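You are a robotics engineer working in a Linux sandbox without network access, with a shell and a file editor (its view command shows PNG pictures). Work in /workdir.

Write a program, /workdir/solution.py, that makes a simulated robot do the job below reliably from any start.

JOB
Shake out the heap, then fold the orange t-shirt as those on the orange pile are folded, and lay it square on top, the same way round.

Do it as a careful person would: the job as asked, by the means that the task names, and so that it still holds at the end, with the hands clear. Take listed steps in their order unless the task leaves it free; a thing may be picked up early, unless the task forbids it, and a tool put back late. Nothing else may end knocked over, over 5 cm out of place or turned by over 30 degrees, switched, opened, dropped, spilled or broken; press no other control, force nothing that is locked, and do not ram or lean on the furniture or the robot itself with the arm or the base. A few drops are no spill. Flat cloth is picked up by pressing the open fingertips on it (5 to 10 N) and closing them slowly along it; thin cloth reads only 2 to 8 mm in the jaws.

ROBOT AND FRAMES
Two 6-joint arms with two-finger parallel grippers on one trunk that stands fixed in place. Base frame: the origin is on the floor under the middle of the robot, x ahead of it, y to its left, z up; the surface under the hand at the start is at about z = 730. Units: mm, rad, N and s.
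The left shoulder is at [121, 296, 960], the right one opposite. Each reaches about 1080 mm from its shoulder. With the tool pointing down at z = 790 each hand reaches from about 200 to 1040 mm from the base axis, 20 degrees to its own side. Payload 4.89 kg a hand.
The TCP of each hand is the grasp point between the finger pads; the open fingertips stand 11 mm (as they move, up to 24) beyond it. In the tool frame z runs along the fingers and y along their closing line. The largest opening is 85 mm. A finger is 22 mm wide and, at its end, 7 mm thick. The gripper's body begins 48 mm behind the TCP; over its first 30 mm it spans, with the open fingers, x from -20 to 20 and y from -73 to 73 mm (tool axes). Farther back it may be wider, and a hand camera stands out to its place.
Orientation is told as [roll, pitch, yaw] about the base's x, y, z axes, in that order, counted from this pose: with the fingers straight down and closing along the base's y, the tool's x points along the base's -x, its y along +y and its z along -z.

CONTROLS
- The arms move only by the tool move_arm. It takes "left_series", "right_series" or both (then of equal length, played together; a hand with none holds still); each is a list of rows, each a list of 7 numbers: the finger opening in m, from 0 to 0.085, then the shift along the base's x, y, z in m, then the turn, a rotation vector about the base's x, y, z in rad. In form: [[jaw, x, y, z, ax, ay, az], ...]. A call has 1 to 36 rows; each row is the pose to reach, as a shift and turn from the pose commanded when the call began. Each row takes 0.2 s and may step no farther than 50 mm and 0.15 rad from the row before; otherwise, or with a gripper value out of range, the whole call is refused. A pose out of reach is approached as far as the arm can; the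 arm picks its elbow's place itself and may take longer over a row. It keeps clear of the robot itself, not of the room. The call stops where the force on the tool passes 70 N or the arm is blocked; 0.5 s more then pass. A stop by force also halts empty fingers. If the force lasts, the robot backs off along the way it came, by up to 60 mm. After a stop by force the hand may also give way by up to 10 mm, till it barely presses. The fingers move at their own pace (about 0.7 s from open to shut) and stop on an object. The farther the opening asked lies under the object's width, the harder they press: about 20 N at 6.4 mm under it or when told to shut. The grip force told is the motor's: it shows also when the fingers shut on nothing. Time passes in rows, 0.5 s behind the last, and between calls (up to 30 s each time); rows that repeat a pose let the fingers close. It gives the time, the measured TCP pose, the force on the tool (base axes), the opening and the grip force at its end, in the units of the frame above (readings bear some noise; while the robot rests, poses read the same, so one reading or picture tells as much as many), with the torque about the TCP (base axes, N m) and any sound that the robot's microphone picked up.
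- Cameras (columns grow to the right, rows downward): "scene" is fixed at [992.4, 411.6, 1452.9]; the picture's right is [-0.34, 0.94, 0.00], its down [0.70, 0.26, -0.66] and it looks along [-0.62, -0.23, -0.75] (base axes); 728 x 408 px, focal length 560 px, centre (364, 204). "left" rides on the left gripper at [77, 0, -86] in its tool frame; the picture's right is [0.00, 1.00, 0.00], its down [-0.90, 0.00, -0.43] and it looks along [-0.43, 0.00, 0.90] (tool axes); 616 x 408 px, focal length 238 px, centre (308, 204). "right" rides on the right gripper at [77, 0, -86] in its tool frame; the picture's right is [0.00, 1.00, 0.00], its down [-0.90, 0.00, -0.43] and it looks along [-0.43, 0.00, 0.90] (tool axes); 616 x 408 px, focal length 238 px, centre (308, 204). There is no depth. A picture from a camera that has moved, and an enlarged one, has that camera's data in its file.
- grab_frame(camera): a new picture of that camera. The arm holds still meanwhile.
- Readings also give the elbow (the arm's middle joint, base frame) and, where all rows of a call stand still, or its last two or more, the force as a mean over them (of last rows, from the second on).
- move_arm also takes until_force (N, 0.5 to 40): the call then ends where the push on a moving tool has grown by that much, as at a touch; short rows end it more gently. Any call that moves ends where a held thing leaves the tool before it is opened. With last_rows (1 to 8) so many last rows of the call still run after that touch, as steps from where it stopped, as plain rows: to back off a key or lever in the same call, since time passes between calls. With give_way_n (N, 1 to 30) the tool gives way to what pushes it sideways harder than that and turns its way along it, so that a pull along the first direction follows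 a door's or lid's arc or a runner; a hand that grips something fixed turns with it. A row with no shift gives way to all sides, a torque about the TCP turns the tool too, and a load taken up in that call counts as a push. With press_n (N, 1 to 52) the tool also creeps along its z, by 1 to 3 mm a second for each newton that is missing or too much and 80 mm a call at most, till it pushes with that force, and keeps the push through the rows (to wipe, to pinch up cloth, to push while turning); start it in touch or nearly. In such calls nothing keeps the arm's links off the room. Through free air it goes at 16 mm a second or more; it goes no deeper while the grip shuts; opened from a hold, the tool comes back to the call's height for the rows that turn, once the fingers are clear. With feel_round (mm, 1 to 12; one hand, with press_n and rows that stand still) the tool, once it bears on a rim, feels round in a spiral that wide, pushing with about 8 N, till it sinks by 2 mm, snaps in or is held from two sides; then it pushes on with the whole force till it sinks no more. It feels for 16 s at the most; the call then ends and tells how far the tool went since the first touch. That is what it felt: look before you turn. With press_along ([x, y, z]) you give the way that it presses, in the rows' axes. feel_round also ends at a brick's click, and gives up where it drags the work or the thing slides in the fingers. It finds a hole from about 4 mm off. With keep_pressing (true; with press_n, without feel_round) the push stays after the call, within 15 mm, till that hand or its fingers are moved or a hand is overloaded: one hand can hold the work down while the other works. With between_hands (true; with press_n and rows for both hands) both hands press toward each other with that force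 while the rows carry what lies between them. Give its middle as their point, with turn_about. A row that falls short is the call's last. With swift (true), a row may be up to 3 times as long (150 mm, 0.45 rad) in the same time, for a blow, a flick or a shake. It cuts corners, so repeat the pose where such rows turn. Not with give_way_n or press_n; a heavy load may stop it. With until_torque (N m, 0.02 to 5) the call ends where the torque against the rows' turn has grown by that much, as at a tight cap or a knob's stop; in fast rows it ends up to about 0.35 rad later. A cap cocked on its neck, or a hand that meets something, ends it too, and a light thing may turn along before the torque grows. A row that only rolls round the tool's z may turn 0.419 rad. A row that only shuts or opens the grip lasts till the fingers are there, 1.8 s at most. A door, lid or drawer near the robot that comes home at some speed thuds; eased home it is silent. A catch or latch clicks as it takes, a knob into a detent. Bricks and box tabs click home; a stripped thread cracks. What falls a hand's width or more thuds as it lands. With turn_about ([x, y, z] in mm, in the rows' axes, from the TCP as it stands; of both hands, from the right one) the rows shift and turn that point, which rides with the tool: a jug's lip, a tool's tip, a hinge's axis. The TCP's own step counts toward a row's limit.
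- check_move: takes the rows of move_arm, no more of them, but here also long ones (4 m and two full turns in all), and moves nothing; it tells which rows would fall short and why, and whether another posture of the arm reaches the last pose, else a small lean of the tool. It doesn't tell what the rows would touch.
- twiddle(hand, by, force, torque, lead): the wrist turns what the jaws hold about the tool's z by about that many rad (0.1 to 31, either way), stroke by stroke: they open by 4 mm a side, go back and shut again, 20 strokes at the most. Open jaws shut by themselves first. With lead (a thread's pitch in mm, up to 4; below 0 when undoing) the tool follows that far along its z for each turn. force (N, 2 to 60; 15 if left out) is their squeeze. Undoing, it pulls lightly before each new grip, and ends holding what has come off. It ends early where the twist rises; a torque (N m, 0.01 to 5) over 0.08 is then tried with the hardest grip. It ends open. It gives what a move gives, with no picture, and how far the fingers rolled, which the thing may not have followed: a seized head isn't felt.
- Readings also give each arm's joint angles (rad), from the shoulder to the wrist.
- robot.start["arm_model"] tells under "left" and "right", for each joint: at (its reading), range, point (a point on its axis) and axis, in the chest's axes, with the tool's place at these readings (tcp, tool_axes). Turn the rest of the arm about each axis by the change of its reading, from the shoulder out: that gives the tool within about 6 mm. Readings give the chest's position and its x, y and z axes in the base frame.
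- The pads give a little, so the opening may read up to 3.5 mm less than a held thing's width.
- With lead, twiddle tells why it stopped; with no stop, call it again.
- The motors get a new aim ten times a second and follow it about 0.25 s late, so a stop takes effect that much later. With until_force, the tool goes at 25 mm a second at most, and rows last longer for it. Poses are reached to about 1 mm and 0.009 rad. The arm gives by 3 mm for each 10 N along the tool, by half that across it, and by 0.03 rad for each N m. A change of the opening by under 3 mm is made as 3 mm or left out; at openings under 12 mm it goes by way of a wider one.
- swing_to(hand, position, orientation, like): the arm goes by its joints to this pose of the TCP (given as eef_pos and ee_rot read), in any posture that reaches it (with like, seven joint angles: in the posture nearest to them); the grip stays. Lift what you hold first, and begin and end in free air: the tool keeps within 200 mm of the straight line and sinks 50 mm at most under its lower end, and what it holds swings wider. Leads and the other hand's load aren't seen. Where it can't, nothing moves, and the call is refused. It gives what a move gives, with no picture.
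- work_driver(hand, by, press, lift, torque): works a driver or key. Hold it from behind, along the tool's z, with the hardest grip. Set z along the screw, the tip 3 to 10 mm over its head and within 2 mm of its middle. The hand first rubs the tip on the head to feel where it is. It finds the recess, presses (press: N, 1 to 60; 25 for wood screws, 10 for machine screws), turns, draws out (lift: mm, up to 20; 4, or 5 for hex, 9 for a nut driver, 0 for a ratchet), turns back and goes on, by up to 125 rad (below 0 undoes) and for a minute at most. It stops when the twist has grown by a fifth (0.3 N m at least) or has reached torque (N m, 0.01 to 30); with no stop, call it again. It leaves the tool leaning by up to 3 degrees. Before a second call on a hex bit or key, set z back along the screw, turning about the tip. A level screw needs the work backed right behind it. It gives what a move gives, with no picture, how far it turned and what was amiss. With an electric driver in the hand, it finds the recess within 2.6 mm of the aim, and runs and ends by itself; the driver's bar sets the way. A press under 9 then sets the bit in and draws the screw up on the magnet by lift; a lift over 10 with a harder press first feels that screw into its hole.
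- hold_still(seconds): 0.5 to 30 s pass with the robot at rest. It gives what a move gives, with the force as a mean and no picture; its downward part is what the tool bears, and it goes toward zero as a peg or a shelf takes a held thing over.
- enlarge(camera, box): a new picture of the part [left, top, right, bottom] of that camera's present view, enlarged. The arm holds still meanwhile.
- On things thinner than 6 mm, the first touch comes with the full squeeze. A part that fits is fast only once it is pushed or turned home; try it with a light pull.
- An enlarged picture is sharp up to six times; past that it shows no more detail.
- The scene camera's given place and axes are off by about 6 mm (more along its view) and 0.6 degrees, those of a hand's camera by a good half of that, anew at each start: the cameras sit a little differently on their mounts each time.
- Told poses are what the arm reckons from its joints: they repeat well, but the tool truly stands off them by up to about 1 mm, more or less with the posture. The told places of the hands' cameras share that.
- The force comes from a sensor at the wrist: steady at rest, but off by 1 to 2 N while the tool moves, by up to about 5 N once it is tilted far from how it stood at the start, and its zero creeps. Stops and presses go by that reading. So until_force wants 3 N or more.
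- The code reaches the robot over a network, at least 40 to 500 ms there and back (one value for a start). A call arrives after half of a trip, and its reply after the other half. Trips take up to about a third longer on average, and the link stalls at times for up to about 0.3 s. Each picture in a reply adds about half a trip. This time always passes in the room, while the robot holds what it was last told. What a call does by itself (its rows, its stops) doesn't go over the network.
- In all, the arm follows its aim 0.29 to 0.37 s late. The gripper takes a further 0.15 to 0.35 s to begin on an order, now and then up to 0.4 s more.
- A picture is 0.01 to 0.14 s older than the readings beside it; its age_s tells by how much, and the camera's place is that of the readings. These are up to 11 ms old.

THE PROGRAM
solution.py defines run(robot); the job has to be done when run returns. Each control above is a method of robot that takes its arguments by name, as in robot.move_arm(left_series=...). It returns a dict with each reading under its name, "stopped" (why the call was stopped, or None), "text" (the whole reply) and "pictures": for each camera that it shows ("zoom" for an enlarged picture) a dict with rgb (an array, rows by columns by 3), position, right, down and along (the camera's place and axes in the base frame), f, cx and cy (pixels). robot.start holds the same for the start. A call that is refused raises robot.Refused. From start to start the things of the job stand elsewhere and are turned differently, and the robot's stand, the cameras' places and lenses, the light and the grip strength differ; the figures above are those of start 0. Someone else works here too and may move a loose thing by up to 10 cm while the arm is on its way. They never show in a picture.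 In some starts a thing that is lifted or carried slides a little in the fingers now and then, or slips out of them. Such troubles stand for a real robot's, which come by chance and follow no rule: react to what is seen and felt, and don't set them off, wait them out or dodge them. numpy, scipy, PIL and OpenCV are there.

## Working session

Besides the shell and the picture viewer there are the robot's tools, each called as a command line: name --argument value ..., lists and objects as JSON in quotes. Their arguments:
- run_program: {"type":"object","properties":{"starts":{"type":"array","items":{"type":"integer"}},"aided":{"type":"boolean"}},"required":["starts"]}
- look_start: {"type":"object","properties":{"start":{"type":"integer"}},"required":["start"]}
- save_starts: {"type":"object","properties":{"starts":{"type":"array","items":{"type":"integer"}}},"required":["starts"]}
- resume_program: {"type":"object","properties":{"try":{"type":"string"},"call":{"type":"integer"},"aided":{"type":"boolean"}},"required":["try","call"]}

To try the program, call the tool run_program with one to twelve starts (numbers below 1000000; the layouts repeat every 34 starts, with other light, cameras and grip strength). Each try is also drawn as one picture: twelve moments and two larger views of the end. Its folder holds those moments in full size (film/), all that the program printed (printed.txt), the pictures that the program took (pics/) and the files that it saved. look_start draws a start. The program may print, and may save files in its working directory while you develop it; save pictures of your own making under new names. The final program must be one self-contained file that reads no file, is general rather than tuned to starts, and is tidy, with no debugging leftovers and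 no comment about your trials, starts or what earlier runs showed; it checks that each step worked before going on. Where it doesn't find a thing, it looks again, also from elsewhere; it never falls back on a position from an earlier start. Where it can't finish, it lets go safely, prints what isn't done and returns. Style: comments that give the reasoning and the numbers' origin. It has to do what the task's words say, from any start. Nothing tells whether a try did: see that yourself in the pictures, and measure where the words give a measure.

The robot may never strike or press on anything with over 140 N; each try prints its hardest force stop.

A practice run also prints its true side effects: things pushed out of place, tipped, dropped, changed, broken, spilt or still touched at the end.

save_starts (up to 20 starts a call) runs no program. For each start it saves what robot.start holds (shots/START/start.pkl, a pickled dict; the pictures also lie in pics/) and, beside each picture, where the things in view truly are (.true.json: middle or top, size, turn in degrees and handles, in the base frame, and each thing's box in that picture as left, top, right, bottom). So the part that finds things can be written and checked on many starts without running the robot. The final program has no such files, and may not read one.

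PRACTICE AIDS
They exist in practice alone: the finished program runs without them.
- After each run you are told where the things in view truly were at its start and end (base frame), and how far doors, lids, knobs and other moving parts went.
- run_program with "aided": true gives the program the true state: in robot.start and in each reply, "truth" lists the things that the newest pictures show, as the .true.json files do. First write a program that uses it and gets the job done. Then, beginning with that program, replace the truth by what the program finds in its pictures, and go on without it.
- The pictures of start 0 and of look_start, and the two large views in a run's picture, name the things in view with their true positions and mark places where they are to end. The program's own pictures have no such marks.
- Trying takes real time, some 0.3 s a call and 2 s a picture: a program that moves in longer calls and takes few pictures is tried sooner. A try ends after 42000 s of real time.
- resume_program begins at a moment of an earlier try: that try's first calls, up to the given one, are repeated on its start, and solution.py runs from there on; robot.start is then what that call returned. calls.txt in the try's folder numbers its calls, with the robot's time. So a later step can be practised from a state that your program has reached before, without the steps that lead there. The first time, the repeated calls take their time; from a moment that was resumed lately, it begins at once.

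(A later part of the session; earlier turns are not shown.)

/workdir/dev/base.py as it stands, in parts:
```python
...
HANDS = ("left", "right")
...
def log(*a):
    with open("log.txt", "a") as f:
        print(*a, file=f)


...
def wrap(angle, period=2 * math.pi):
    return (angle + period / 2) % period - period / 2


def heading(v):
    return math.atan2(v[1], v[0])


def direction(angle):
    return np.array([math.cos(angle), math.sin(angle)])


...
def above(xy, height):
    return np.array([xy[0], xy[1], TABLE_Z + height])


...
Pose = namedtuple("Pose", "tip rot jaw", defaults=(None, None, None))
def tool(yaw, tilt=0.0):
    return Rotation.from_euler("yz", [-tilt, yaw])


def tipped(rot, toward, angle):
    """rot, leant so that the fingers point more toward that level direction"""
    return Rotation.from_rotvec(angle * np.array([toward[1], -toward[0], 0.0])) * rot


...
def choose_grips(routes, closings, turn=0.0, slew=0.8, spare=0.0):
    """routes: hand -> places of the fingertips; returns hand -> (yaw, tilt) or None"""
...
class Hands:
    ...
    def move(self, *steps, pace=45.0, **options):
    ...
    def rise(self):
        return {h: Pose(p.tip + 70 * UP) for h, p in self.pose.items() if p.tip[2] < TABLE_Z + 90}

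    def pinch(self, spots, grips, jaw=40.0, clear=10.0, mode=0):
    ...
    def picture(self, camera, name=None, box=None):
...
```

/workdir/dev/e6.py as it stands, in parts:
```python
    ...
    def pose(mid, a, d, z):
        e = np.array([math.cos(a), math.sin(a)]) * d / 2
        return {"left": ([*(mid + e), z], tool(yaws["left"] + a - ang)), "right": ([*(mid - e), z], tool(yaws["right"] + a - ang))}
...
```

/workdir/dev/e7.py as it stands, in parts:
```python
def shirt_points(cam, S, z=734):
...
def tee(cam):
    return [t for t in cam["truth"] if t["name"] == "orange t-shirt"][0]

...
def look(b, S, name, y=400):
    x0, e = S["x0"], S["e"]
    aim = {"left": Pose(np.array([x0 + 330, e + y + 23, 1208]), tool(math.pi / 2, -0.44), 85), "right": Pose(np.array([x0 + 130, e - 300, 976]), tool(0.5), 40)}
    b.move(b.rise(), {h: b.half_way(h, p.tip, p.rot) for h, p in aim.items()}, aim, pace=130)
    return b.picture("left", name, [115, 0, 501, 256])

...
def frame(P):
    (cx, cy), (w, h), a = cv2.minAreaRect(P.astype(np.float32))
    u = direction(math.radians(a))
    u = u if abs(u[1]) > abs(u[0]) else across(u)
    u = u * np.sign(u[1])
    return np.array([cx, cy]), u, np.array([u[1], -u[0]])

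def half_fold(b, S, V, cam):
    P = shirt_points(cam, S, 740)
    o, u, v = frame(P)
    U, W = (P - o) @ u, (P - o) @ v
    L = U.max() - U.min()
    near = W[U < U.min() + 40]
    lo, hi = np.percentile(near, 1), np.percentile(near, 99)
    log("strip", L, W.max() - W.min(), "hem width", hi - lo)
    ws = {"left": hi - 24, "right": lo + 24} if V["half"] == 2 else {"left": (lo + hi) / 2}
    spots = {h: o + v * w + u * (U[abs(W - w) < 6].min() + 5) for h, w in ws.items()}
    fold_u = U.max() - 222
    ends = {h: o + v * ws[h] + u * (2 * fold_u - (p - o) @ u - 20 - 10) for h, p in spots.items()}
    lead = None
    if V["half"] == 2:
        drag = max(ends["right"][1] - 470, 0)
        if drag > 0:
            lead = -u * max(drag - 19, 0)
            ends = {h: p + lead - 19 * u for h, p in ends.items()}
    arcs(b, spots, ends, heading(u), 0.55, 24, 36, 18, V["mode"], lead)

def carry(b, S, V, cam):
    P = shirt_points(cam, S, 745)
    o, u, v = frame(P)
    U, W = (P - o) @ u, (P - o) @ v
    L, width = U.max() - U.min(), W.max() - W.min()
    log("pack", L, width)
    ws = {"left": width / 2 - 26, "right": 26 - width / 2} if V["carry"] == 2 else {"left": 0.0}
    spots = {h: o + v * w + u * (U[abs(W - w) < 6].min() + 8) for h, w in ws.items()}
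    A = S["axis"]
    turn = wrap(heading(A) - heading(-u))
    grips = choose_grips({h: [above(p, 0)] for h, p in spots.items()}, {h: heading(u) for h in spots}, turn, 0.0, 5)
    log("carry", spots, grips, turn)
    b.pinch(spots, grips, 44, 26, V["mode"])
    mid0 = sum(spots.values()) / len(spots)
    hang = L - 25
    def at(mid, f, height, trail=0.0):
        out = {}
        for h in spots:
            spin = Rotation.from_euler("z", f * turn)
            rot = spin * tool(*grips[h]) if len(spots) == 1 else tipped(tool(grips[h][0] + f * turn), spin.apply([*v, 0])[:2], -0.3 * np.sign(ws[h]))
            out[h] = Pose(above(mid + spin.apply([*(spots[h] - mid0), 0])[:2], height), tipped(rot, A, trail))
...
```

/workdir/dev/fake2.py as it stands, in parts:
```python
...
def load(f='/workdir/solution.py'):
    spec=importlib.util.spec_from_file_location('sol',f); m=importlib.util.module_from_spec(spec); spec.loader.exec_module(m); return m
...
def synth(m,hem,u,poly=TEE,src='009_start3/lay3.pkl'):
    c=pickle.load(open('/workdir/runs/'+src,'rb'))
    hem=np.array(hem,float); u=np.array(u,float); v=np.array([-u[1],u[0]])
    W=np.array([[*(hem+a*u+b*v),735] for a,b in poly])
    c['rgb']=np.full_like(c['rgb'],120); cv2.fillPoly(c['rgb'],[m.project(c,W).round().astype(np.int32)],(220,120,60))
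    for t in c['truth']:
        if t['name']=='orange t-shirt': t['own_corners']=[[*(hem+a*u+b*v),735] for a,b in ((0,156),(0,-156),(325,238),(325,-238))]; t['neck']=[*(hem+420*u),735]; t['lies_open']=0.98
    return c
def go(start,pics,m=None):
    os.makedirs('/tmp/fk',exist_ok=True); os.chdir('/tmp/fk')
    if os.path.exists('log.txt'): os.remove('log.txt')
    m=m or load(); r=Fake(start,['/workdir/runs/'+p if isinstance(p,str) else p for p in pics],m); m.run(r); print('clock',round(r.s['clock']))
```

View /workdir/runs/010_start3/film.png

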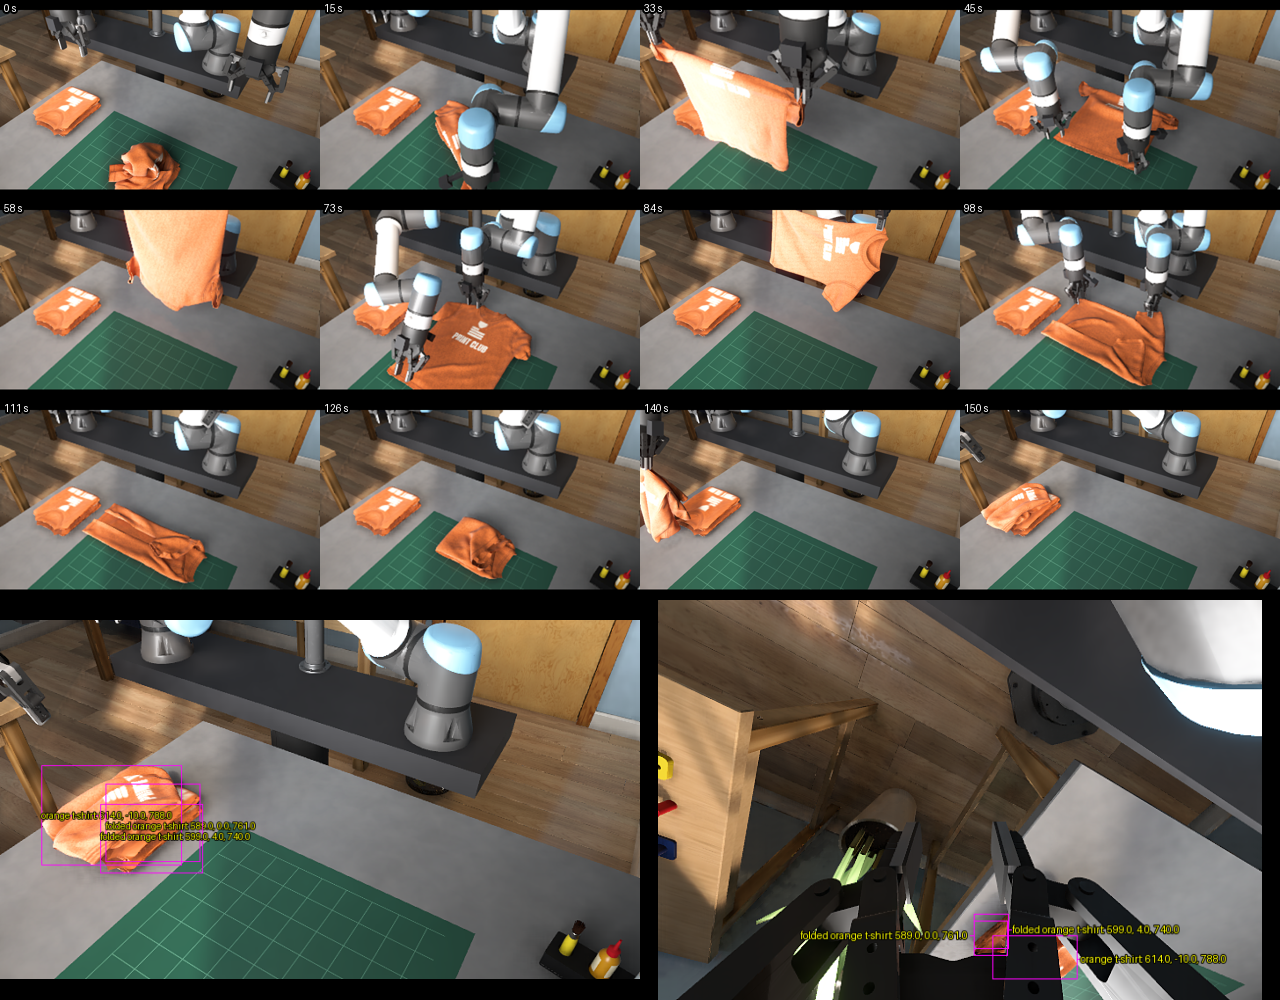

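```bash
cd /workdir; cat dev/tile.py; cat runs/011_start9/log.txt | cut -c1-260; python3 - <<'E'
import pickle,cv2,numpy as np
for run in ("010_start3","011_start9"):
    ims=[]
    for n in ("flat","crease_hs","creased","strip","pack","carry_hs","final"):
        p=pickle.load(open(f"runs/{run}/{n}.pkl","rb"))
        im=cv2.resize(p["rgb"],(616,408))
        cv2.putText(im,n,(5,20),0,0.7,(255,255,0),2)
        ims.append(im)
    ims.append(np.zeros_like(ims[0]))
    ims.append(np.zeros_like(ims[0]))
    cv2.imwrite(f"view/{run}.png",np.vstack([np.hstack(ims[i:i+3]) for i in (0,3,6)])[...,::-1])
E
```

```text
import sys, numpy as np, cv2, glob
from PIL import Image
# usage: tile.py out cols scale files...
out, cols, sc = sys.argv[1], int(sys.argv[2]), float(sys.argv[3])
ims=[]
for f in sys.argv[4:]:
    im=np.array(Image.open(f).convert('RGB'))
    im=cv2.resize(im,None,fx=sc,fy=sc,interpolation=cv2.INTER_AREA if sc<1 else cv2.INTER_CUBIC)
    cv2.putText(im,f.split('/')[-1][:-4],(3,14),0,0.5,(0,0,0),3)
    cv2.putText(im,f.split('/')[-1][:-4],(3,14),0,0.5,(255,255,0),1)
    ims.append(im)
H=max(i.shape[0] for i in ims); W=max(i.shape[1] for i in ims)
rows=(len(ims)+cols-1)//cols
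o=np.zeros((rows*H,cols*W,3),np.uint8)
for k,i in enumerate(ims):
    o[k//cols*H:k//cols*H+i.shape[0],k%cols*W:k%cols*W+i.shape[1]]=i
Image.fromarray(o).save(out)
{'c': array([579., -14.]), 'axis': array([0.98768834, 0.15643447]), 'x0': 220, 'e': 105.82035583616464} {'v0': 90, 'cjaw': 44, 'shakes': 0, 'trail': 0.4, 'cuff': 0.1, 'half': 2, 'carry': 2, 'ctrail': 0.4, 'mode': 1}
call 1 t=80.1 dt=2.0 real 4  l [550.3, 529.1, 1208.5] o=85.1 F=[0.0, -1.1, 0.0] r [350.3, -193.8, 976.3] o=39.5 F=[-0.5, 0.2, 0.2]
snap 2 flat [([[791.0, 210.0, 739.0], [785.0, 527.0, 739.0], [468.0, 538.0, 731.0], [473.0, 224.0, 731.0]], [368.0, 364.0, 732.0], 0.91, 759.0)]
crease {'left': array([378.97822747, 282.10174391]), 'right': array([784.03766583, 286.44166647])} {'left': (np.float64(0.010713875757099256), np.float64(-1.1102230246251565e-16)), 'right': (np.float64(0.210713875757099), np.float64(0.5999999999999999))} lengt
call 3 t=83.2 dt=3.1 real 12  l [378.8, 282.6, 740.3] o=44.1 F=[-0.1, 0.3, 0.5] r [784.9, 286.6, 746.4] o=44.5 F=[1.1, 0.1, 1.5]
call 4 t=84.9 dt=1.7 real 26  l [378.7, 282.8, 731.6] o=44.1 F=[0.0, 0.0, 0.2] r [790.8, 287.6, 737.1] o=44.5 F=[0.8, 0.0, 1.3]
call 5 t=88.5 dt=3.6 real 83  l [379.1, 282.8, 732.8] o=2.7 F=[0.0, 0.9, 2.8] r [790.5, 287.7, 737.2] o=3.0 F=[1.3, -0.3, 3.6]
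call 6 t=92.8 dt=4.3 real 93  l [285.2, 540.5, 1090.0] o=2.7 F=[0.5, 0.0, -0.1] r [285.0, 135.7, 1089.8] o=2.7 F=[-0.5, 0.6, 0.0]
snap 7 crease_hs [([[263.0, 126.0, 1050.0], [316.0, 129.0, 876.0], [359.0, 453.0, 787.0], [264.0, 458.0, 947.0]], [297.0, 548.0, 1023.0], 0.2, 1109.0)]
call 8 t=96.4 dt=3.6 real 72  l [639.6, 540.4, 744.3] o=2.7 F=[-0.5, -0.1, 0.5] r [640.0, 136.1, 743.6] o=2.7 F=[-1.9, 0.3, -0.6]
call 9 t=98.1 dt=1.7 real 25  l [640.0, 540.3, 744.3] o=30.0 F=[0.0, -0.4, 0.2] r [639.8, 136.2, 743.5] o=30.0 F=[-1.9, -0.1, -0.8]
call 10 t=99.7 dt=1.6 real 12  l [690.2, 540.3, 790.1] o=30.0 F=[-0.1, 0.0, 0.0] r [689.8, 135.8, 789.9] o=29.6 F=[-1.3, -0.1, -0.2]
call 11 t=102.8 dt=3.1 real 6  l [549.7, 528.8, 1207.7] o=85.1 F=[0.4, -0.1, -0.6] r [350.2, -193.3, 975.5] o=39.5 F=[-0.3, 0.2, 0.1]
snap 12 creased [([[578.0, 129.0, 750.0], [450.0, 133.0, 734.0], [335.0, 464.0, 732.0], [491.0, 459.0, 745.0]], [575.0, 550.0, 732.0], 0.7, 756.0)]
side: corner 207.59168323272962 tip 328.9852247765093 low 242.41275496220496 length 445.77346086949007 edge rms 1.7019131399559413
arcs {'right': array([444.03842911, 136.96569336]), 'left': array([334.59990849, 440.55721964])} {'right': array([467.22158343, 136.86651409]), 'left': array([579.25362528, 439.51057273])} {'left': (np.float64(1.566518278027302), np.float64(-0.2000000000000000
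call 13 t=105.5 dt=2.7 real 12  l [333.6, 439.8, 742.1] o=35.7 F=[-0.4, -0.3, 0.2] r [444.2, 136.7, 739.8] o=35.7 F=[-0.4, 0.0, 0.7]
call 14 t=107.2 dt=1.7 real 28  r [444.3, 137.1, 731.0] o=36.1 F=[-0.7, 0.0, 3.1] l [334.0, 438.6, 734.2] o=35.7 F=[0.1, -0.4, 0.0]
call 15 t=109.0 dt=1.8 real 40  r [444.8, 137.4, 732.0] o=1.9 F=[0.6, -0.4, 5.0] l [334.0, 438.6, 734.4] o=1.5 F=[0.0, -0.2, 0.9]
call 16 t=112.3 dt=3.3 real 72  l [579.2, 438.8, 743.9] o=1.5 F=[-0.3, -0.3, 0.3] r [467.7, 136.8, 743.1] o=1.9 F=[-0.4, 0.4, 0.2]
call 17 t=113.9 dt=1.6 real 34  l [579.0, 438.9, 743.9] o=29.6 F=[0.0, -0.3, 0.0] r [467.7, 136.9, 743.2] o=30.0 F=[-0.6, 0.4, 0.7]
call 18 t=116.6 dt=2.7 real 28  l [549.7, 528.3, 1208.2] o=85.1 F=[-0.1, -0.7, -0.6] r [349.9, -193.6, 974.9] o=39.9 F=[-0.3, 0.1, 0.2]
snap 19 strip [([[578.0, 131.0, 754.0], [458.0, 133.0, 735.0], [570.0, 458.0, 744.0], [486.0, 453.0, 744.0]], [564.0, 548.0, 732.0], 0.53, 764.0)]
strip 443.70765088386764 199.82016139956966 hem width 193.93658691345047
arcs {'left': array([616.14385217, 132.94970175]), 'right': array([470.16676363, 137.01886478])} {'left': array([613.18146277, 476.58687195]), 'right': array([467.29622234, 470.00165436])} {'left': (np.float64(0.008620476118193832), np.float64(-1.1102230246251
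call 20 t=120.0 dt=3.4 real 12  l [615.7, 132.6, 748.0] o=36.5 F=[-0.1, 0.0, -0.2] r [469.9, 136.7, 751.1] o=36.1 F=[0.6, 0.0, 1.2]
call 21 t=121.7 dt=1.7 real 19  l [616.0, 133.0, 738.0] o=36.5 F=[-0.3, -0.3, 0.3] r [471.3, 138.0, 747.1] o=36.1 F=[0.5, 0.1, 1.2]
call 22 t=123.3 dt=1.6 real 27  l [615.9, 133.0, 738.0] o=1.5 F=[-0.5, 0.1, 0.5] r [471.3, 138.0, 747.1] o=0.0 F=[0.4, 0.0, 1.3]
call 23 t=127.6 dt=4.3 real 106  l [613.0, 476.2, 753.5] o=1.5 F=[-0.1, -0.5, 0.2] r [467.4, 469.3, 754.3] o=0.0 F=[0.3, -0.3, 1.2]
call 24 t=129.2 dt=1.6 real 46  l [613.0, 476.0, 753.5] o=29.6 F=[0.0, -0.4, 0.1] r [467.3, 469.3, 754.1] o=30.0 F=[0.5, -0.3, 1.1]
call 25 t=132.5 dt=3.3 real 41  l [550.1, 529.3, 1207.4] o=85.1 F=[0.5, -0.7, -0.6] r [351.0, -195.0, 976.1] o=39.9 F=[-0.3, 0.2, 0.2]
snap 26 pack [([[584.0, 474.0, 757.0], [607.0, 258.0, 736.0], [580.0, 433.0, 740.0], [494.0, 437.0, 744.0]], [581.0, 526.0, 732.0], 0.33, 783.0)]
pack 296.01448795260205 188.21878091012053
carry {'left': array([618.91115841, 309.81926719]), 'right': array([480.6228184 , 257.90616586])} {'left': (np.float64(-0.03795630396219085), np.float64(-0.20000000000000007)), 'right': (np.float64(-0.03795630396219085), np.float64(0.19999999999999984))} 1.765
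call 27 t=136.4 dt=3.9 real 53  l [618.4, 309.8, 757.9] o=44.5 F=[-0.2, 0.2, 0.1] r [480.8, 257.2, 758.2] o=44.1 F=[0.5, -0.2, 0.6]
call 28 t=138.1 dt=1.7 real 45  l [617.0, 309.6, 747.6] o=44.5 F=[-0.2, -0.1, 0.8] r [483.4, 256.9, 748.3] o=44.1 F=[0.2, 0.1, 0.8]
call 29 t=143.9 dt=5.8 real 182  l [617.1, 309.7, 747.8] o=6.1 F=[0.2, 0.2, 2.9] r [483.4, 257.0, 748.5] o=0.0 F=[0.5, 0.2, 0.8]
call 30 t=150.2 dt=6.3 real 191  l [710.4, 76.2, 1072.6] o=4.6 F=[-0.4, 0.0, -0.9] r [788.1, -49.3, 1072.8] o=0.0 F=[-0.5, 0.0, 1.8]
snap 31 carry_hs [([[695.0, 74.0, 905.0], [745.0, 103.0, 1029.0], [771.0, 52.0, 775.0], [686.0, 24.0, 889.0]], [753.0, 97.0, 828.0], 0.1, 1087.0)]
call 32 t=155.0 dt=4.8 real 148  l [415.2, 29.1, 789.7] o=4.6 F=[0.3, 0.2, -0.2] r [492.8, -96.1, 790.2] o=0.0 F=[0.3, -0.1, 1.7]
call 33 t=156.6 dt=1.6 real 45  l [415.2, 29.2, 789.7] o=36.5 F=[0.5, -0.2, -0.5] r [492.9, -96.1, 790.3] o=36.1 F=[0.3, 0.0, 1.4]
call 34 t=158.5 dt=1.9 real 18  l [356.0, 19.8, 851.8] o=36.5 F=[-0.1, -0.3, -0.7] r [433.8, -105.9, 851.4] o=36.1 F=[0.0, 0.0, 1.5]
call 35 t=161.6 dt=3.1 real 10  l [688.5, -13.8, 1039.8] o=85.1 F=[-0.7, -0.3, -0.3] r [279.6, -343.8, 975.7] o=40.3 F=[-0.3, 0.6, 0.0]
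snap 36 final [([[540.0, 74.0, 771.0], [473.0, 45.0, 806.0], [726.0, 47.0, 769.0], [574.0, 22.0, 772.0]], [627.0, 127.0, 738.0], 0.29, 820.0)]
```

View /workdir/view/010_start3.png

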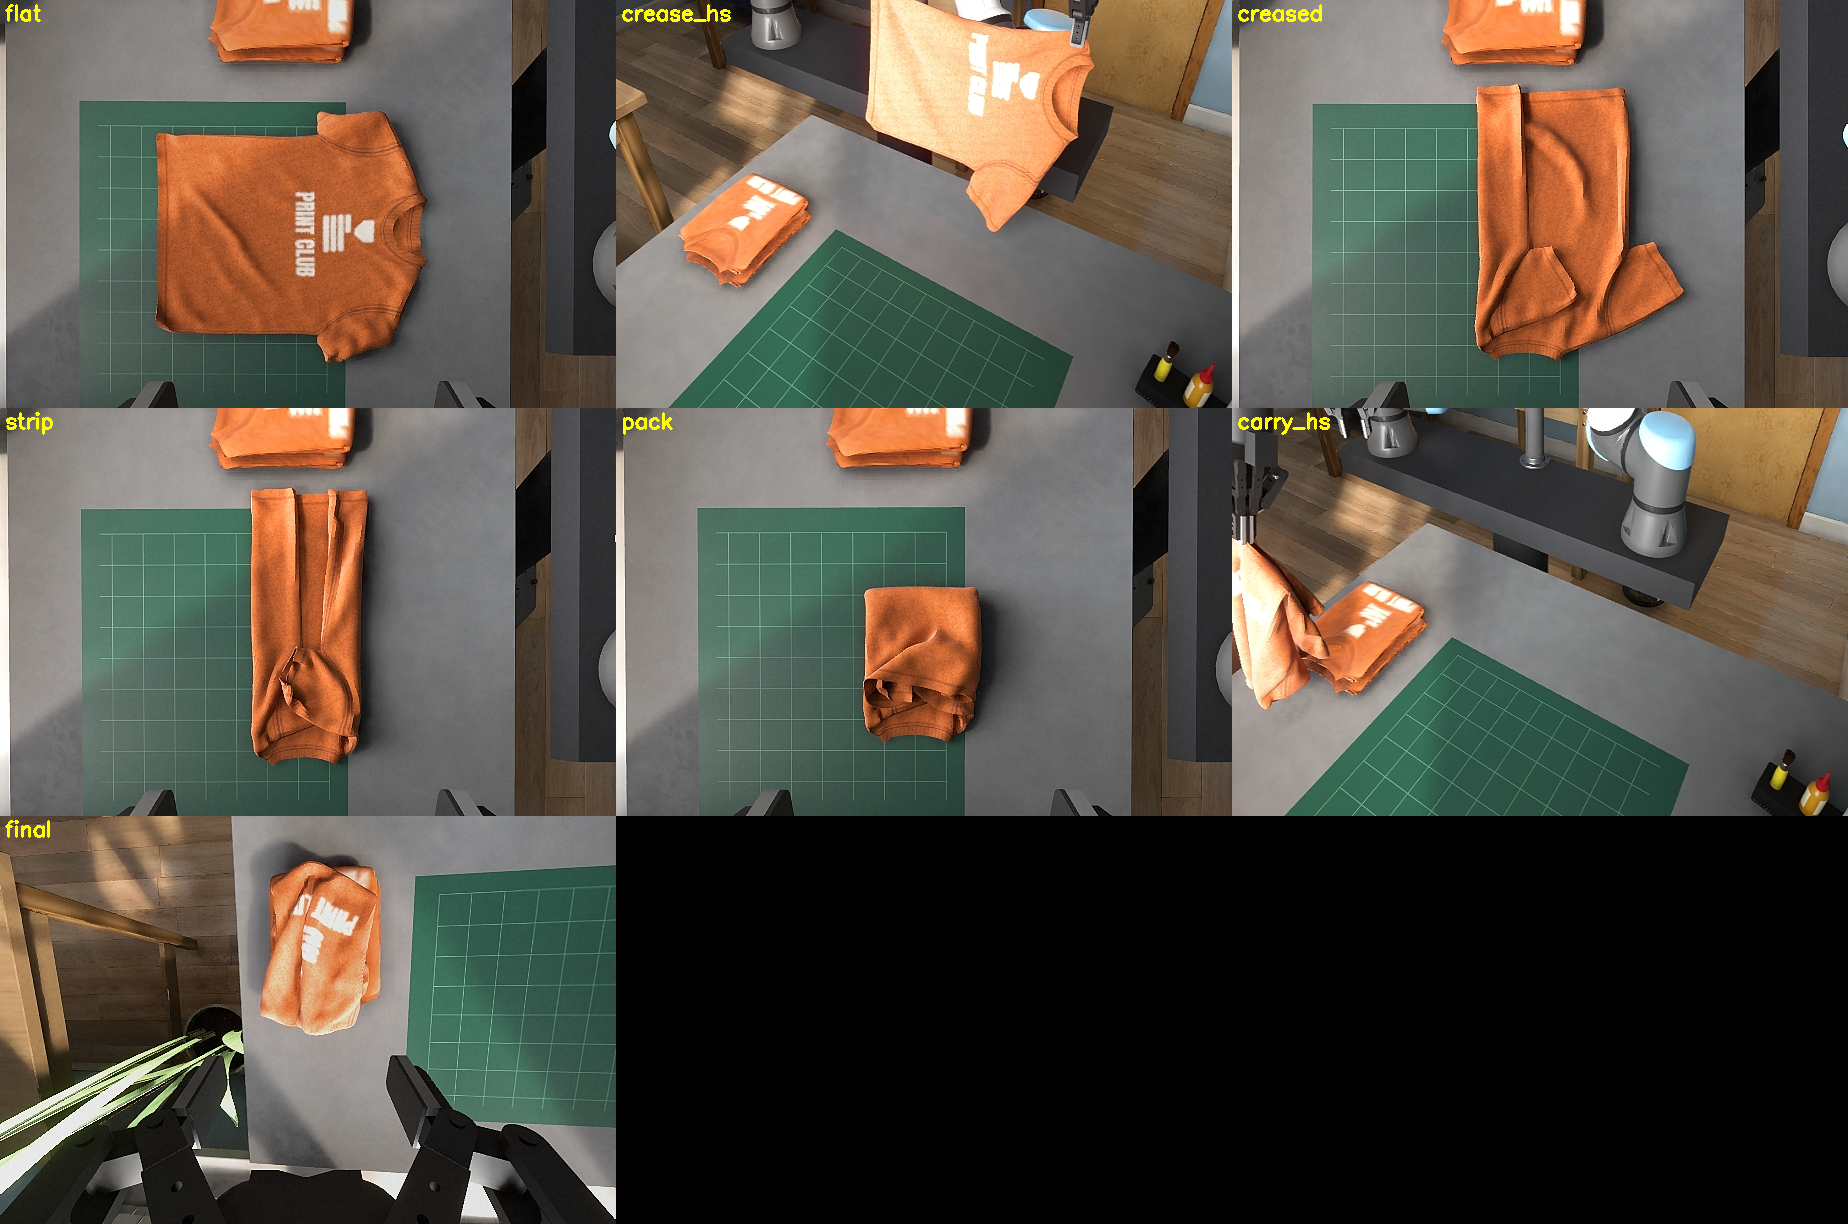

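View /workdir/view/011_start9.png

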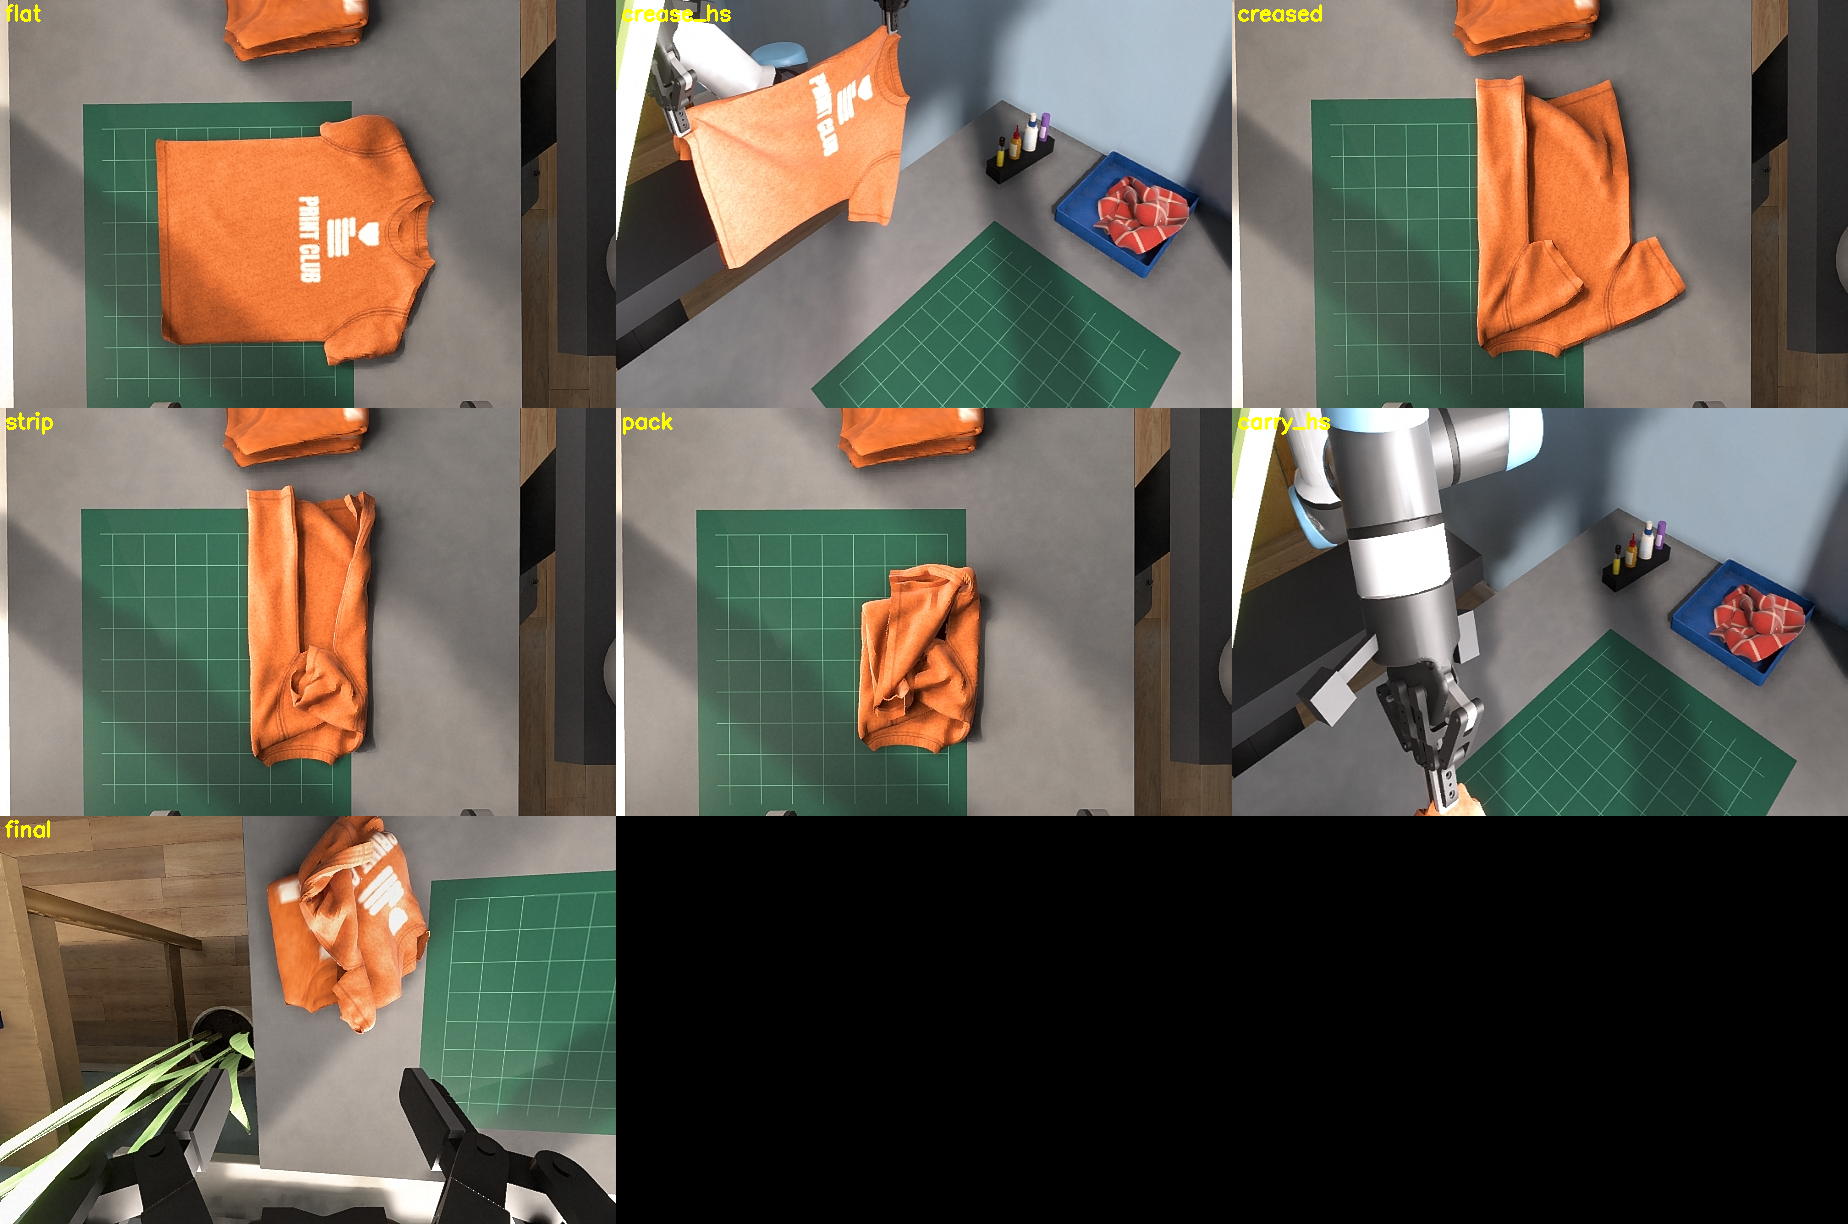

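```bash
cd /workdir; sed -n 40,56p runs/010_start3/calls.txt; cat dev/fake2.py; cat /tmp/t.py
```

```text
40 94.0 s enlarge
41 97.7 s move_arm
42 104.2 s move_arm
43 106.8 s move_arm
44 108.3 s move_arm
45 111.3 s move_arm
46 111.3 s enlarge
47 114.4 s move_arm
48 118.3 s move_arm
49 122.5 s move_arm
50 124.0 s move_arm
51 126.3 s move_arm
52 126.4 s enlarge
53 129.1 s move_arm
54 134.0 s move_arm
55 140.1 s move_arm
56 140.1 s grab_frame
"""Stand-in robot: checks rows for legality, reach and arm clearance."""
import sys, pickle, json, os, numpy as np, importlib.util, copy, cv2
from scipy.spatial.transform import Rotation as Rot
class Fake:
    class Refused(Exception): pass
    def __init__(self, start, pics, sol):
        self.start = pickle.load(open(f'/workdir/shots/{start}/start.pkl','rb'))
        th={}
        for c in ('scene','left','right'):
            for t in json.load(open(f'/workdir/shots/{start}/pics/000_{c}.true.json'))['things']: th[(t['name'],tuple(t['centre']))]=t
        self.start['truth']=list(th.values())
        self.s={k:copy.deepcopy(v) for k,v in self.start.items() if k!='pictures'}
        self.pics=list(pics); self.sol=sol; self.n=0; self.last=None
    def reply(self, **kw):
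        r=copy.deepcopy(self.s); r['pictures']={}; r['stopped']=None; r.update(kw); return r
    def move_arm(self, left_series=None, right_series=None, swift=False, **kw):
        self.n+=1
        S={'left':left_series,'right':right_series}; n=len(left_series or right_series)
        assert 1<=n<=36
        if left_series and right_series: assert len(left_series)==len(right_series)
        p0={h:np.array(self.s[h+'_eef_pos']) for h in S}; r0={h:Rot.from_euler('xyz',self.s[h+'_ee_rot']) for h in S}
        pp={h:np.zeros(3) for h in S}; pr={h:Rot.identity() for h in S}; prev={}; msgs=[]
        for i in range(n):
            A={}
            for h,ser in S.items():
                if ser:
                    row=ser[i]; assert 0<=row[0]<=0.085+1e-9,row
                    p=np.array(row[1:4])*1000; r=Rot.from_rotvec(row[4:])
                    assert np.linalg.norm(p-pp[h])<=(150 if swift else 50),('step',np.linalg.norm(p-pp[h]))
                    assert (r*pr[h].inv()).magnitude()<=(0.45 if swift else 0.15),('turn',(r*pr[h].inv()).magnitude())
                    pp[h],pr[h]=p,r
                R=pr[h]*r0[h]; tip=p0[h]+pp[h]-24*R.apply([0,0,1.]); a=A[h]=self.sol.Arm(h,tip,R)
                if a.slack<5 or abs(a.roll)>2.95 or abs(a.roll-prev.get(h,a.roll))>2 or a.gaps(a)[:3,5:].min()<35: msgs.append(('REACH',h,i,tip.round().tolist(),round(a.slack),round(a.roll,2),round(a.gaps(a)[:3,5:].min())))
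                prev[h]=a.roll
            c=A['left'].clearance(A['right'])
            if c<-5:
                G=A['left'].gaps(A['right'])-np.maximum.outer(a.GAPS,a.GAPS)
                msgs.append(('HIT',i,round(c),[int(k) for k in np.unravel_index(G.argmin(),G.shape)],A['left'].links[10,1].round().tolist(),A['right'].links[10,1].round().tolist()))
        if msgs: print('  call',self.n,len(msgs),'rows;',msgs[0],msgs[len(msgs)//2] if len(msgs)>2 else '')
        for h,ser in S.items():
            if ser:
                if 'until_force' in kw: pp[h]=pp[h]*0.3
                if 'press_n' in kw: pp[h]=pp[h]-[0,0,8]
                self.s[h+'_eef_pos']=list((p0[h]+pp[h]).round(1)); self.s[h+'_ee_rot']=list((pr[h]*r0[h]).as_euler('xyz')); self.s[h+'_opening']=max(ser[-1][0]*1000,4)
        self.s['clock']+=n*0.2+0.8
        return self.reply()
    def next(self):
        f=self.pics.pop(0) if len(self.pics)>1 else self.pics[0]
        self.last=pickle.load(open(f,'rb')) if isinstance(f,str) else copy.deepcopy(f)
        return self.last
    def grab_frame(self, camera):
        self.n+=1
        p=self.last if camera=='scene' else self.next()
        return self.reply(pictures={camera:p},truth=p.get('truth'))
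    def enlarge(self,camera,box):
        self.n+=1
        p=self.next()
        return self.reply(pictures={'zoom':p},truth=p.get('truth'))
def load(f='/workdir/solution.py'):
    spec=importlib.util.spec_from_file_location('sol',f); m=importlib.util.module_from_spec(spec); spec.loader.exec_module(m); return m
TEE=[(0,156),(253,156),(245,195),(325,238),(386,130),(427,48),(420,0),(427,-48),(386,-130),(325,-238),(245,-195),(253,-156),(0,-156)]
def synth(m,hem,u,poly=TEE,src='009_start3/lay3.pkl'):
    c=pickle.load(open('/workdir/runs/'+src,'rb'))
    hem=np.array(hem,float); u=np.array(u,float); v=np.array([-u[1],u[0]])
    W=np.array([[*(hem+a*u+b*v),735] for a,b in poly])
    c['rgb']=np.full_like(c['rgb'],120); cv2.fillPoly(c['rgb'],[m.project(c,W).round().astype(np.int32)],(220,120,60))
    for t in c['truth']:
        if t['name']=='orange t-shirt': t['own_corners']=[[*(hem+a*u+b*v),735] for a,b in ((0,156),(0,-156),(325,238),(325,-238))]; t['neck']=[*(hem+420*u),735]; t['lies_open']=0.98
    return c
def go(start,pics,m=None):
    os.makedirs('/tmp/fk',exist_ok=True); os.chdir('/tmp/fk')
    if os.path.exists('log.txt'): os.remove('log.txt')
    m=m or load(); r=Fake(start,['/workdir/runs/'+p if isinstance(p,str) else p for p in pics],m); m.run(r); print('clock',round(r.s['clock']))
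import sys; sys.path.insert(0,'/workdir/dev')
import fake2 as F, os, time
m=F.load()
for st,first,sg in ((3,'009_start3/lay3z.pkl',1),(9,'009_start9/lay3z.pkl',1),(0,'009_start0/lay6z.pkl',-1)):
    xc=570 if sg>0 else 520; e=106
    cre=[(a,b*sg) for a,b in F.TEE[:7]+[(427,-48),(409,-92),(0,-92)]]
    strip=[(0,94),(409,94),(427,48),(427,-48),(409,-94),(0,-94)]
    pack=[(0,94),(210,94),(225,48),(225,-48),(210,-94),(0,-94)]
    t=time.process_time()
    F.go(st,[first,F.synth(m,(xc,e+22),(0,1),cre),F.synth(m,(xc,e+22),(0,1),strip),F.synth(m,(xc,e+190),(0,1),pack)],m)
    print('cpu',time.process_time()-t)
    os.system('grep -v "^call\\|^snap" /tmp/fk/log.txt | sed "s/np.float64//g" | cut -c1-330')
```

```bash
cd /workdir; python3 - <<'E'
s=open('dev/e7.py').read()
head=s[:s.index('def half_fold')]
new='''
def half_fold(b, S, V, cam):
    P = shirt_points(cam, S, 740)
    o, u, v = frame(P)
    U, W = (P - o) @ u, (P - o) @ v
    L = U.max() - U.min()
    near = W[U < U.min() + 40]
    lo, hi = np.percentile(near, 1), np.percentile(near, 99)
    log("strip", L, W.max() - W.min(), "hem width", hi - lo)
    ws = {"left": hi - 20, "right": lo + 20}
    spots = {h: o + v * w + u * (U[abs(W - w) < 6].min() + 5) for h, w in ws.items()}
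    far = {h: o + v * w + u * (U.max() - 90) for h, w in ws.items()}
    grips = choose_grips({h: [above(spots[h], 0), above(spots[h], 150), above((far[h] + spots[h]) / 2, 100), above(far[h], 30)] for h in spots}, {h: heading(u) for h in spots})
    log(spots, grips)
    b.pinch(spots, grips, V["hjaw"], 18)
    b.move({h: Pose(above(spots[h], V["H"])) for h in spots}, {}, pace=40)
    t = tee(b.picture("left", "halfup"))
    top = (np.array(t["neck"][:2]) - o) @ u + 10
    log("slid", U.max() - top)
    ends = {h: o + v * w + u * (top + V["over"]) for h, w in ws.items()}
    b.move({h: Pose(above(0.45 * spots[h] + 0.55 * ends[h], 110)) for h in spots}, {h: Pose(above(ends[h] - 40 * u, 55)) for h in spots}, {h: Pose(above(ends[h], 26)) for h in spots}, {}, pace=35)
    b.move({h: Pose(jaw=30) for h in spots})

def carry(b, S, V, cam):
    P = shirt_points(cam, S, 745)
    o, u, v = frame(P)
    U, W = (P - o) @ u, (P - o) @ v
    L = U.max() - U.min()
    near = W[(U > U.min() + 15) & (U < U.min() + 50)]
    lo, hi = np.percentile(near, 1), np.percentile(near, 99)
    log("pack", L, W.max() - W.min(), hi - lo)
    ws = {"left": hi - V["inset"], "right": lo + V["inset"]}
    depth = np.clip(V["L1"] - L, V["dmin"], 45)
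    spots = {h: o + v * w + u * (U[abs(W - w) < 6].min() + depth) for h, w in ws.items()}
    A = S["axis"]
    turn = wrap(heading(A) - heading(-u))
    grips = choose_grips({h: [above(p, 0)] for h, p in spots.items()}, {h: heading(u) for h in spots}, turn, 0.0, 5)
    log("carry", spots, grips, turn, depth)
    b.pinch(spots, grips, V["pjaw"], 26)
    held = {h: b.pose[h].tip[:2] for h in HANDS}
    mid0, gap = (held["left"] + held["right"]) / 2, np.linalg.norm(held["left"] - held["right"]) + V["stretch"]
    hang = L + depth + 5
    def at(mid, f, height, trail=0.0):
        side = direction(heading(v) + f * turn)
        out = {}
        for h, sg in (("left", 1), ("right", -1)):
            rot = tipped(tool(grips[h][0] + f * turn), side, -sg * 0.3)
            out[h] = Pose(above(mid + sg * gap / 2 * side, height), tipped(rot, A, trail))
        return out
    begin, end = S["c"] + A * (115 + V["beyond"]), S["c"] - A * (115 - V["endin"])
    lift = mid0 + u * hang * 0.4
    trail = V["ctrail"]
    b.move(at(mid0 + 10 * u, 0, 40), at(lift, 0, hang + 30), at((lift + begin) / 2 - [40, 0], 0.5, 42 + hang + 40), at(begin, 1, 42 + hang + 30, trail), {}, {}, pace=40)
    b.picture("scene", "carry_hs")
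    b.move(at(begin, 1, 42 + hang - 18, trail), at(begin - (V["beyond"] + 15) * A, 1, 42 + hang - 25, trail), at(end + 70 * A, 1, 42 + 110, trail), at(end + 20 * A, 1, 42 + 35, trail), dict(at(end, 1, 42 + V["low"], trail), pace=15), {}, pace=30)
    b.picture("scene", "carry_down")
    b.move({h: Pose(jaw=30) for h in spots})
    b.move(at(end - 30 * A, 1, 42 + 22, trail), at(end - 60 * A, 1, 42 + 80, trail), pace=25)

def final(b, S, name):
    aim = {"left": Pose(np.array([*(S["c"] + [110, 0]), 1140]), tool(0, -0.44), 85), "right": Pose(np.array([S["x0"] + 60, S["e"] - 450, 976]), tool(0.5), 40)}
    b.move(b.rise(), {"right": aim["right"]}, aim, pace=130)
    b.picture("scene", name + "_s")
    return b.picture("left", name, [188, 70, 428, 229])

def run(robot):
    b = Hands(robot)
    S = {'c': np.array([589., 0.]), 'axis': np.array([0.9998477, 0.01745241]), 'x0': 220, 'e': 105}
    V = dict(hjaw=30, H=130, over=-5, inset=20, L1=215, dmin=6, pjaw=40, stretch=4, beyond=35, endin=5, ctrail=0.4, low=16)
    half_fold(b, S, V, b.picture("left", "strip", [115, 0, 501, 256]))
    carry(b, S, V, look(b, S, "pack"))
    final(b, S, "final")
'''
open('dev/e8.py','w').write(head+new)
E
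cat dev/base.py dev/e8.py > solution.py
cat > /tmp/t.py <<'E'
import sys; sys.path.insert(0,'/workdir/dev')
import fake2 as F, os, time
m=F.load()
xc=545; e=106
strip=[(0,94),(409,94),(427,48),(427,-48),(409,-94),(0,-94)]
pack=[(0,94),(200,94),(212,48),(212,-48),(200,-94),(0,-94)]
F.go(3,['010_start3/strip.pkl',F.synth(m,(xc,e-70),(0,1),strip),F.synth(m,(xc,e+150),(0,1),pack)],m)
os.system('grep -v "^snap" /tmp/fk/log.txt | sed "s/np.float64//g" | cut -c1-230')
E
python3 /tmp/t.py
```

```text
strip 434.74494821104827 182.7348485182648 hem width 178.33553591470556
{'left': array([615.95998691, 130.82934635]), 'right': array([477.68252637, 134.8373887 ])} {'left': ((-0.028977456346988895), (-1.1102230246251565e-16)), 'right': ((0.371022543653011), (0.4999999999999998))}
call 2 t=2.6 dt=2.6 real 0  l [616.0, 130.8, 748.0] o=30.0 F=[0.0, 0.0, 0.0] r [477.7, 134.9, 753.2] o=30.0 F=[0.0, 0.0, 0.0]
call 3 t=4.4 dt=1.8 real 0  l [616.0, 130.8, 740.0] o=4.0 F=[0.0, 0.0, 0.0] r [477.7, 134.9, 745.2] o=4.0 F=[0.0, 0.0, 0.0]
call 4 t=6.0 dt=1.6 real 0  l [616.0, 130.8, 860.0] o=4.0 F=[0.0, 0.0, 0.0] r [477.7, 134.9, 860.0] o=4.0 F=[0.0, 0.0, 0.0]
slid 95.7816632933477
call 6 t=9.4 dt=3.4 real 0  l [625.5, 458.6, 756.0] o=4.0 F=[0.0, 0.0, 0.0] r [487.2, 462.7, 756.0] o=4.0 F=[0.0, 0.0, 0.0]
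call 7 t=10.4 dt=1.0 real 0  l [625.5, 458.6, 756.0] o=30.0 F=[0.0, 0.0, 0.0] r [487.2, 462.7, 756.0] o=30.0 F=[0.0, 0.0, 0.0]
call 8 t=12.6 dt=2.2 real 0  l [550.0, 528.0, 1208.0] o=85.0 F=[0.0, 0.0, 0.0] r [350.0, -195.0, 976.0] o=40.0 F=[0.0, 0.0, 0.0]
pack 208.0 186.0 185.69999999999982
carry {'left': array([617.7, 267. ]), 'right': array([472., 267.])} {'left': ((0.0), (-0.20000000000000007)), 'right': ((0.0), (0.19999999999999984))} 1.5882496227924818 7.0
call 10 t=15.2 dt=2.6 real 0  l [617.7, 267.0, 758.2] o=40.0 F=[0.0, 0.0, 0.0] r [472.0, 267.0, 758.2] o=40.0 F=[0.0, 0.0, 0.0]
call 11 t=17.0 dt=1.8 real 0  l [617.7, 267.0, 750.2] o=4.0 F=[0.0, 0.0, 0.0] r [472.0, 267.0, 750.2] o=4.0 F=[0.0, 0.0, 0.0]
call 12 t=22.4 dt=5.4 real 0  l [737.7, 77.5, 1022.0] o=4.0 F=[0.0, 0.0, 0.0] r [740.3, -72.3, 1022.0] o=4.0 F=[0.0, 0.0, 0.0]
call 14 t=26.6 dt=4.2 real 0  l [477.7, 73.0, 788.0] o=4.0 F=[0.0, 0.0, 0.0] r [480.3, -76.8, 788.0] o=4.0 F=[0.0, 0.0, 0.0]
call 16 t=27.6 dt=1.0 real 0  l [477.7, 73.0, 788.0] o=30.0 F=[0.0, 0.0, 0.0] r [480.3, -76.8, 788.0] o=30.0 F=[0.0, 0.0, 0.0]
call 17 t=29.4 dt=1.8 real 0  l [417.7, 72.0, 852.0] o=30.0 F=[0.0, 0.0, 0.0] r [420.3, -77.8, 852.0] o=30.0 F=[0.0, 0.0, 0.0]
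call 18 t=32.4 dt=3.0 real 0  l [698.9, 0.0, 1140.0] o=85.0 F=[0.0, 0.0, 0.0] r [280.0, -344.9, 976.0] o=40.0 F=[0.0, 0.0, 0.0]
  call 12 1 rows; ('HIT', 6, -6, [4, 7], [624.0, 355.0, 993.0], [466.0, 355.0, 993.0]) 
clock 32
```

resume_program --try "010_start3" --call 46 --aided true

```text
start 3: the program ran to its end; ended at 152 s after 20 calls; force stops 0; side effects: none; picture: runs/012_start3/film.png
truly, at the start (base frame, mm): orange t-shirt middle [660.0, 418.0, 764.0], its own corners (two of the hem, then the upper outer ends) [[590.0, 410.0, 732.0], [647.0, 421.0, 731.0], [694.0, 321.0, 731.0], [608.0, 494.0, 731.0]], the middle of its top edge [750.0, 395.0, 732.0], 20% lying open; folded orange t-shirt middle [589.0, 0.0, 761.0], turned -89.0 degrees; round brush middle [467.0, 785.0, 781.0], turned -102.0 degrees; folded orange t-shirt middle [599.0, 4.0, 740.0], turned -92.0 degrees; rod oil bottle middle [477.0, 834.0, 786.0], turned -102.0 degrees; sheet cleaner bottle middle [489.0, 887.0, 789.0], turned -102.0 degrees; caddy middle [483.0, 862.0, 746.0], turned -102.0 degrees; glue stick middle [499.0, 938.0, 778.0], turned -102.0 degrees; tray middle [690.0, 890.0, 745.0], turned -90.0 degrees; towel middle [720.0, 895.0, 753.0], its own corners [[709.0, 906.0, 735.0], [659.0, 794.0, 739.0], [746.0, 815.0, 735.0], [771.0, 1014.0, 735.0]], 27% lying open
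truly, at the end (base frame, mm): orange t-shirt middle [621.0, -57.0, 770.0], its own corners (two of the hem, then the upper outer ends) [[709.0, -2.0, 745.0], [503.0, 52.0, 773.0], [651.0, -99.0, 732.0], [732.0, -15.0, 731.0]], the middle of its top edge [710.0, -128.0, 737.0], 37% lying open; folded orange t-shirt middle [589.0, 0.0, 761.0], turned -89.0 degrees; folded orange t-shirt middle [599.0, 4.0, 740.0], turned -92.0 degrees
```

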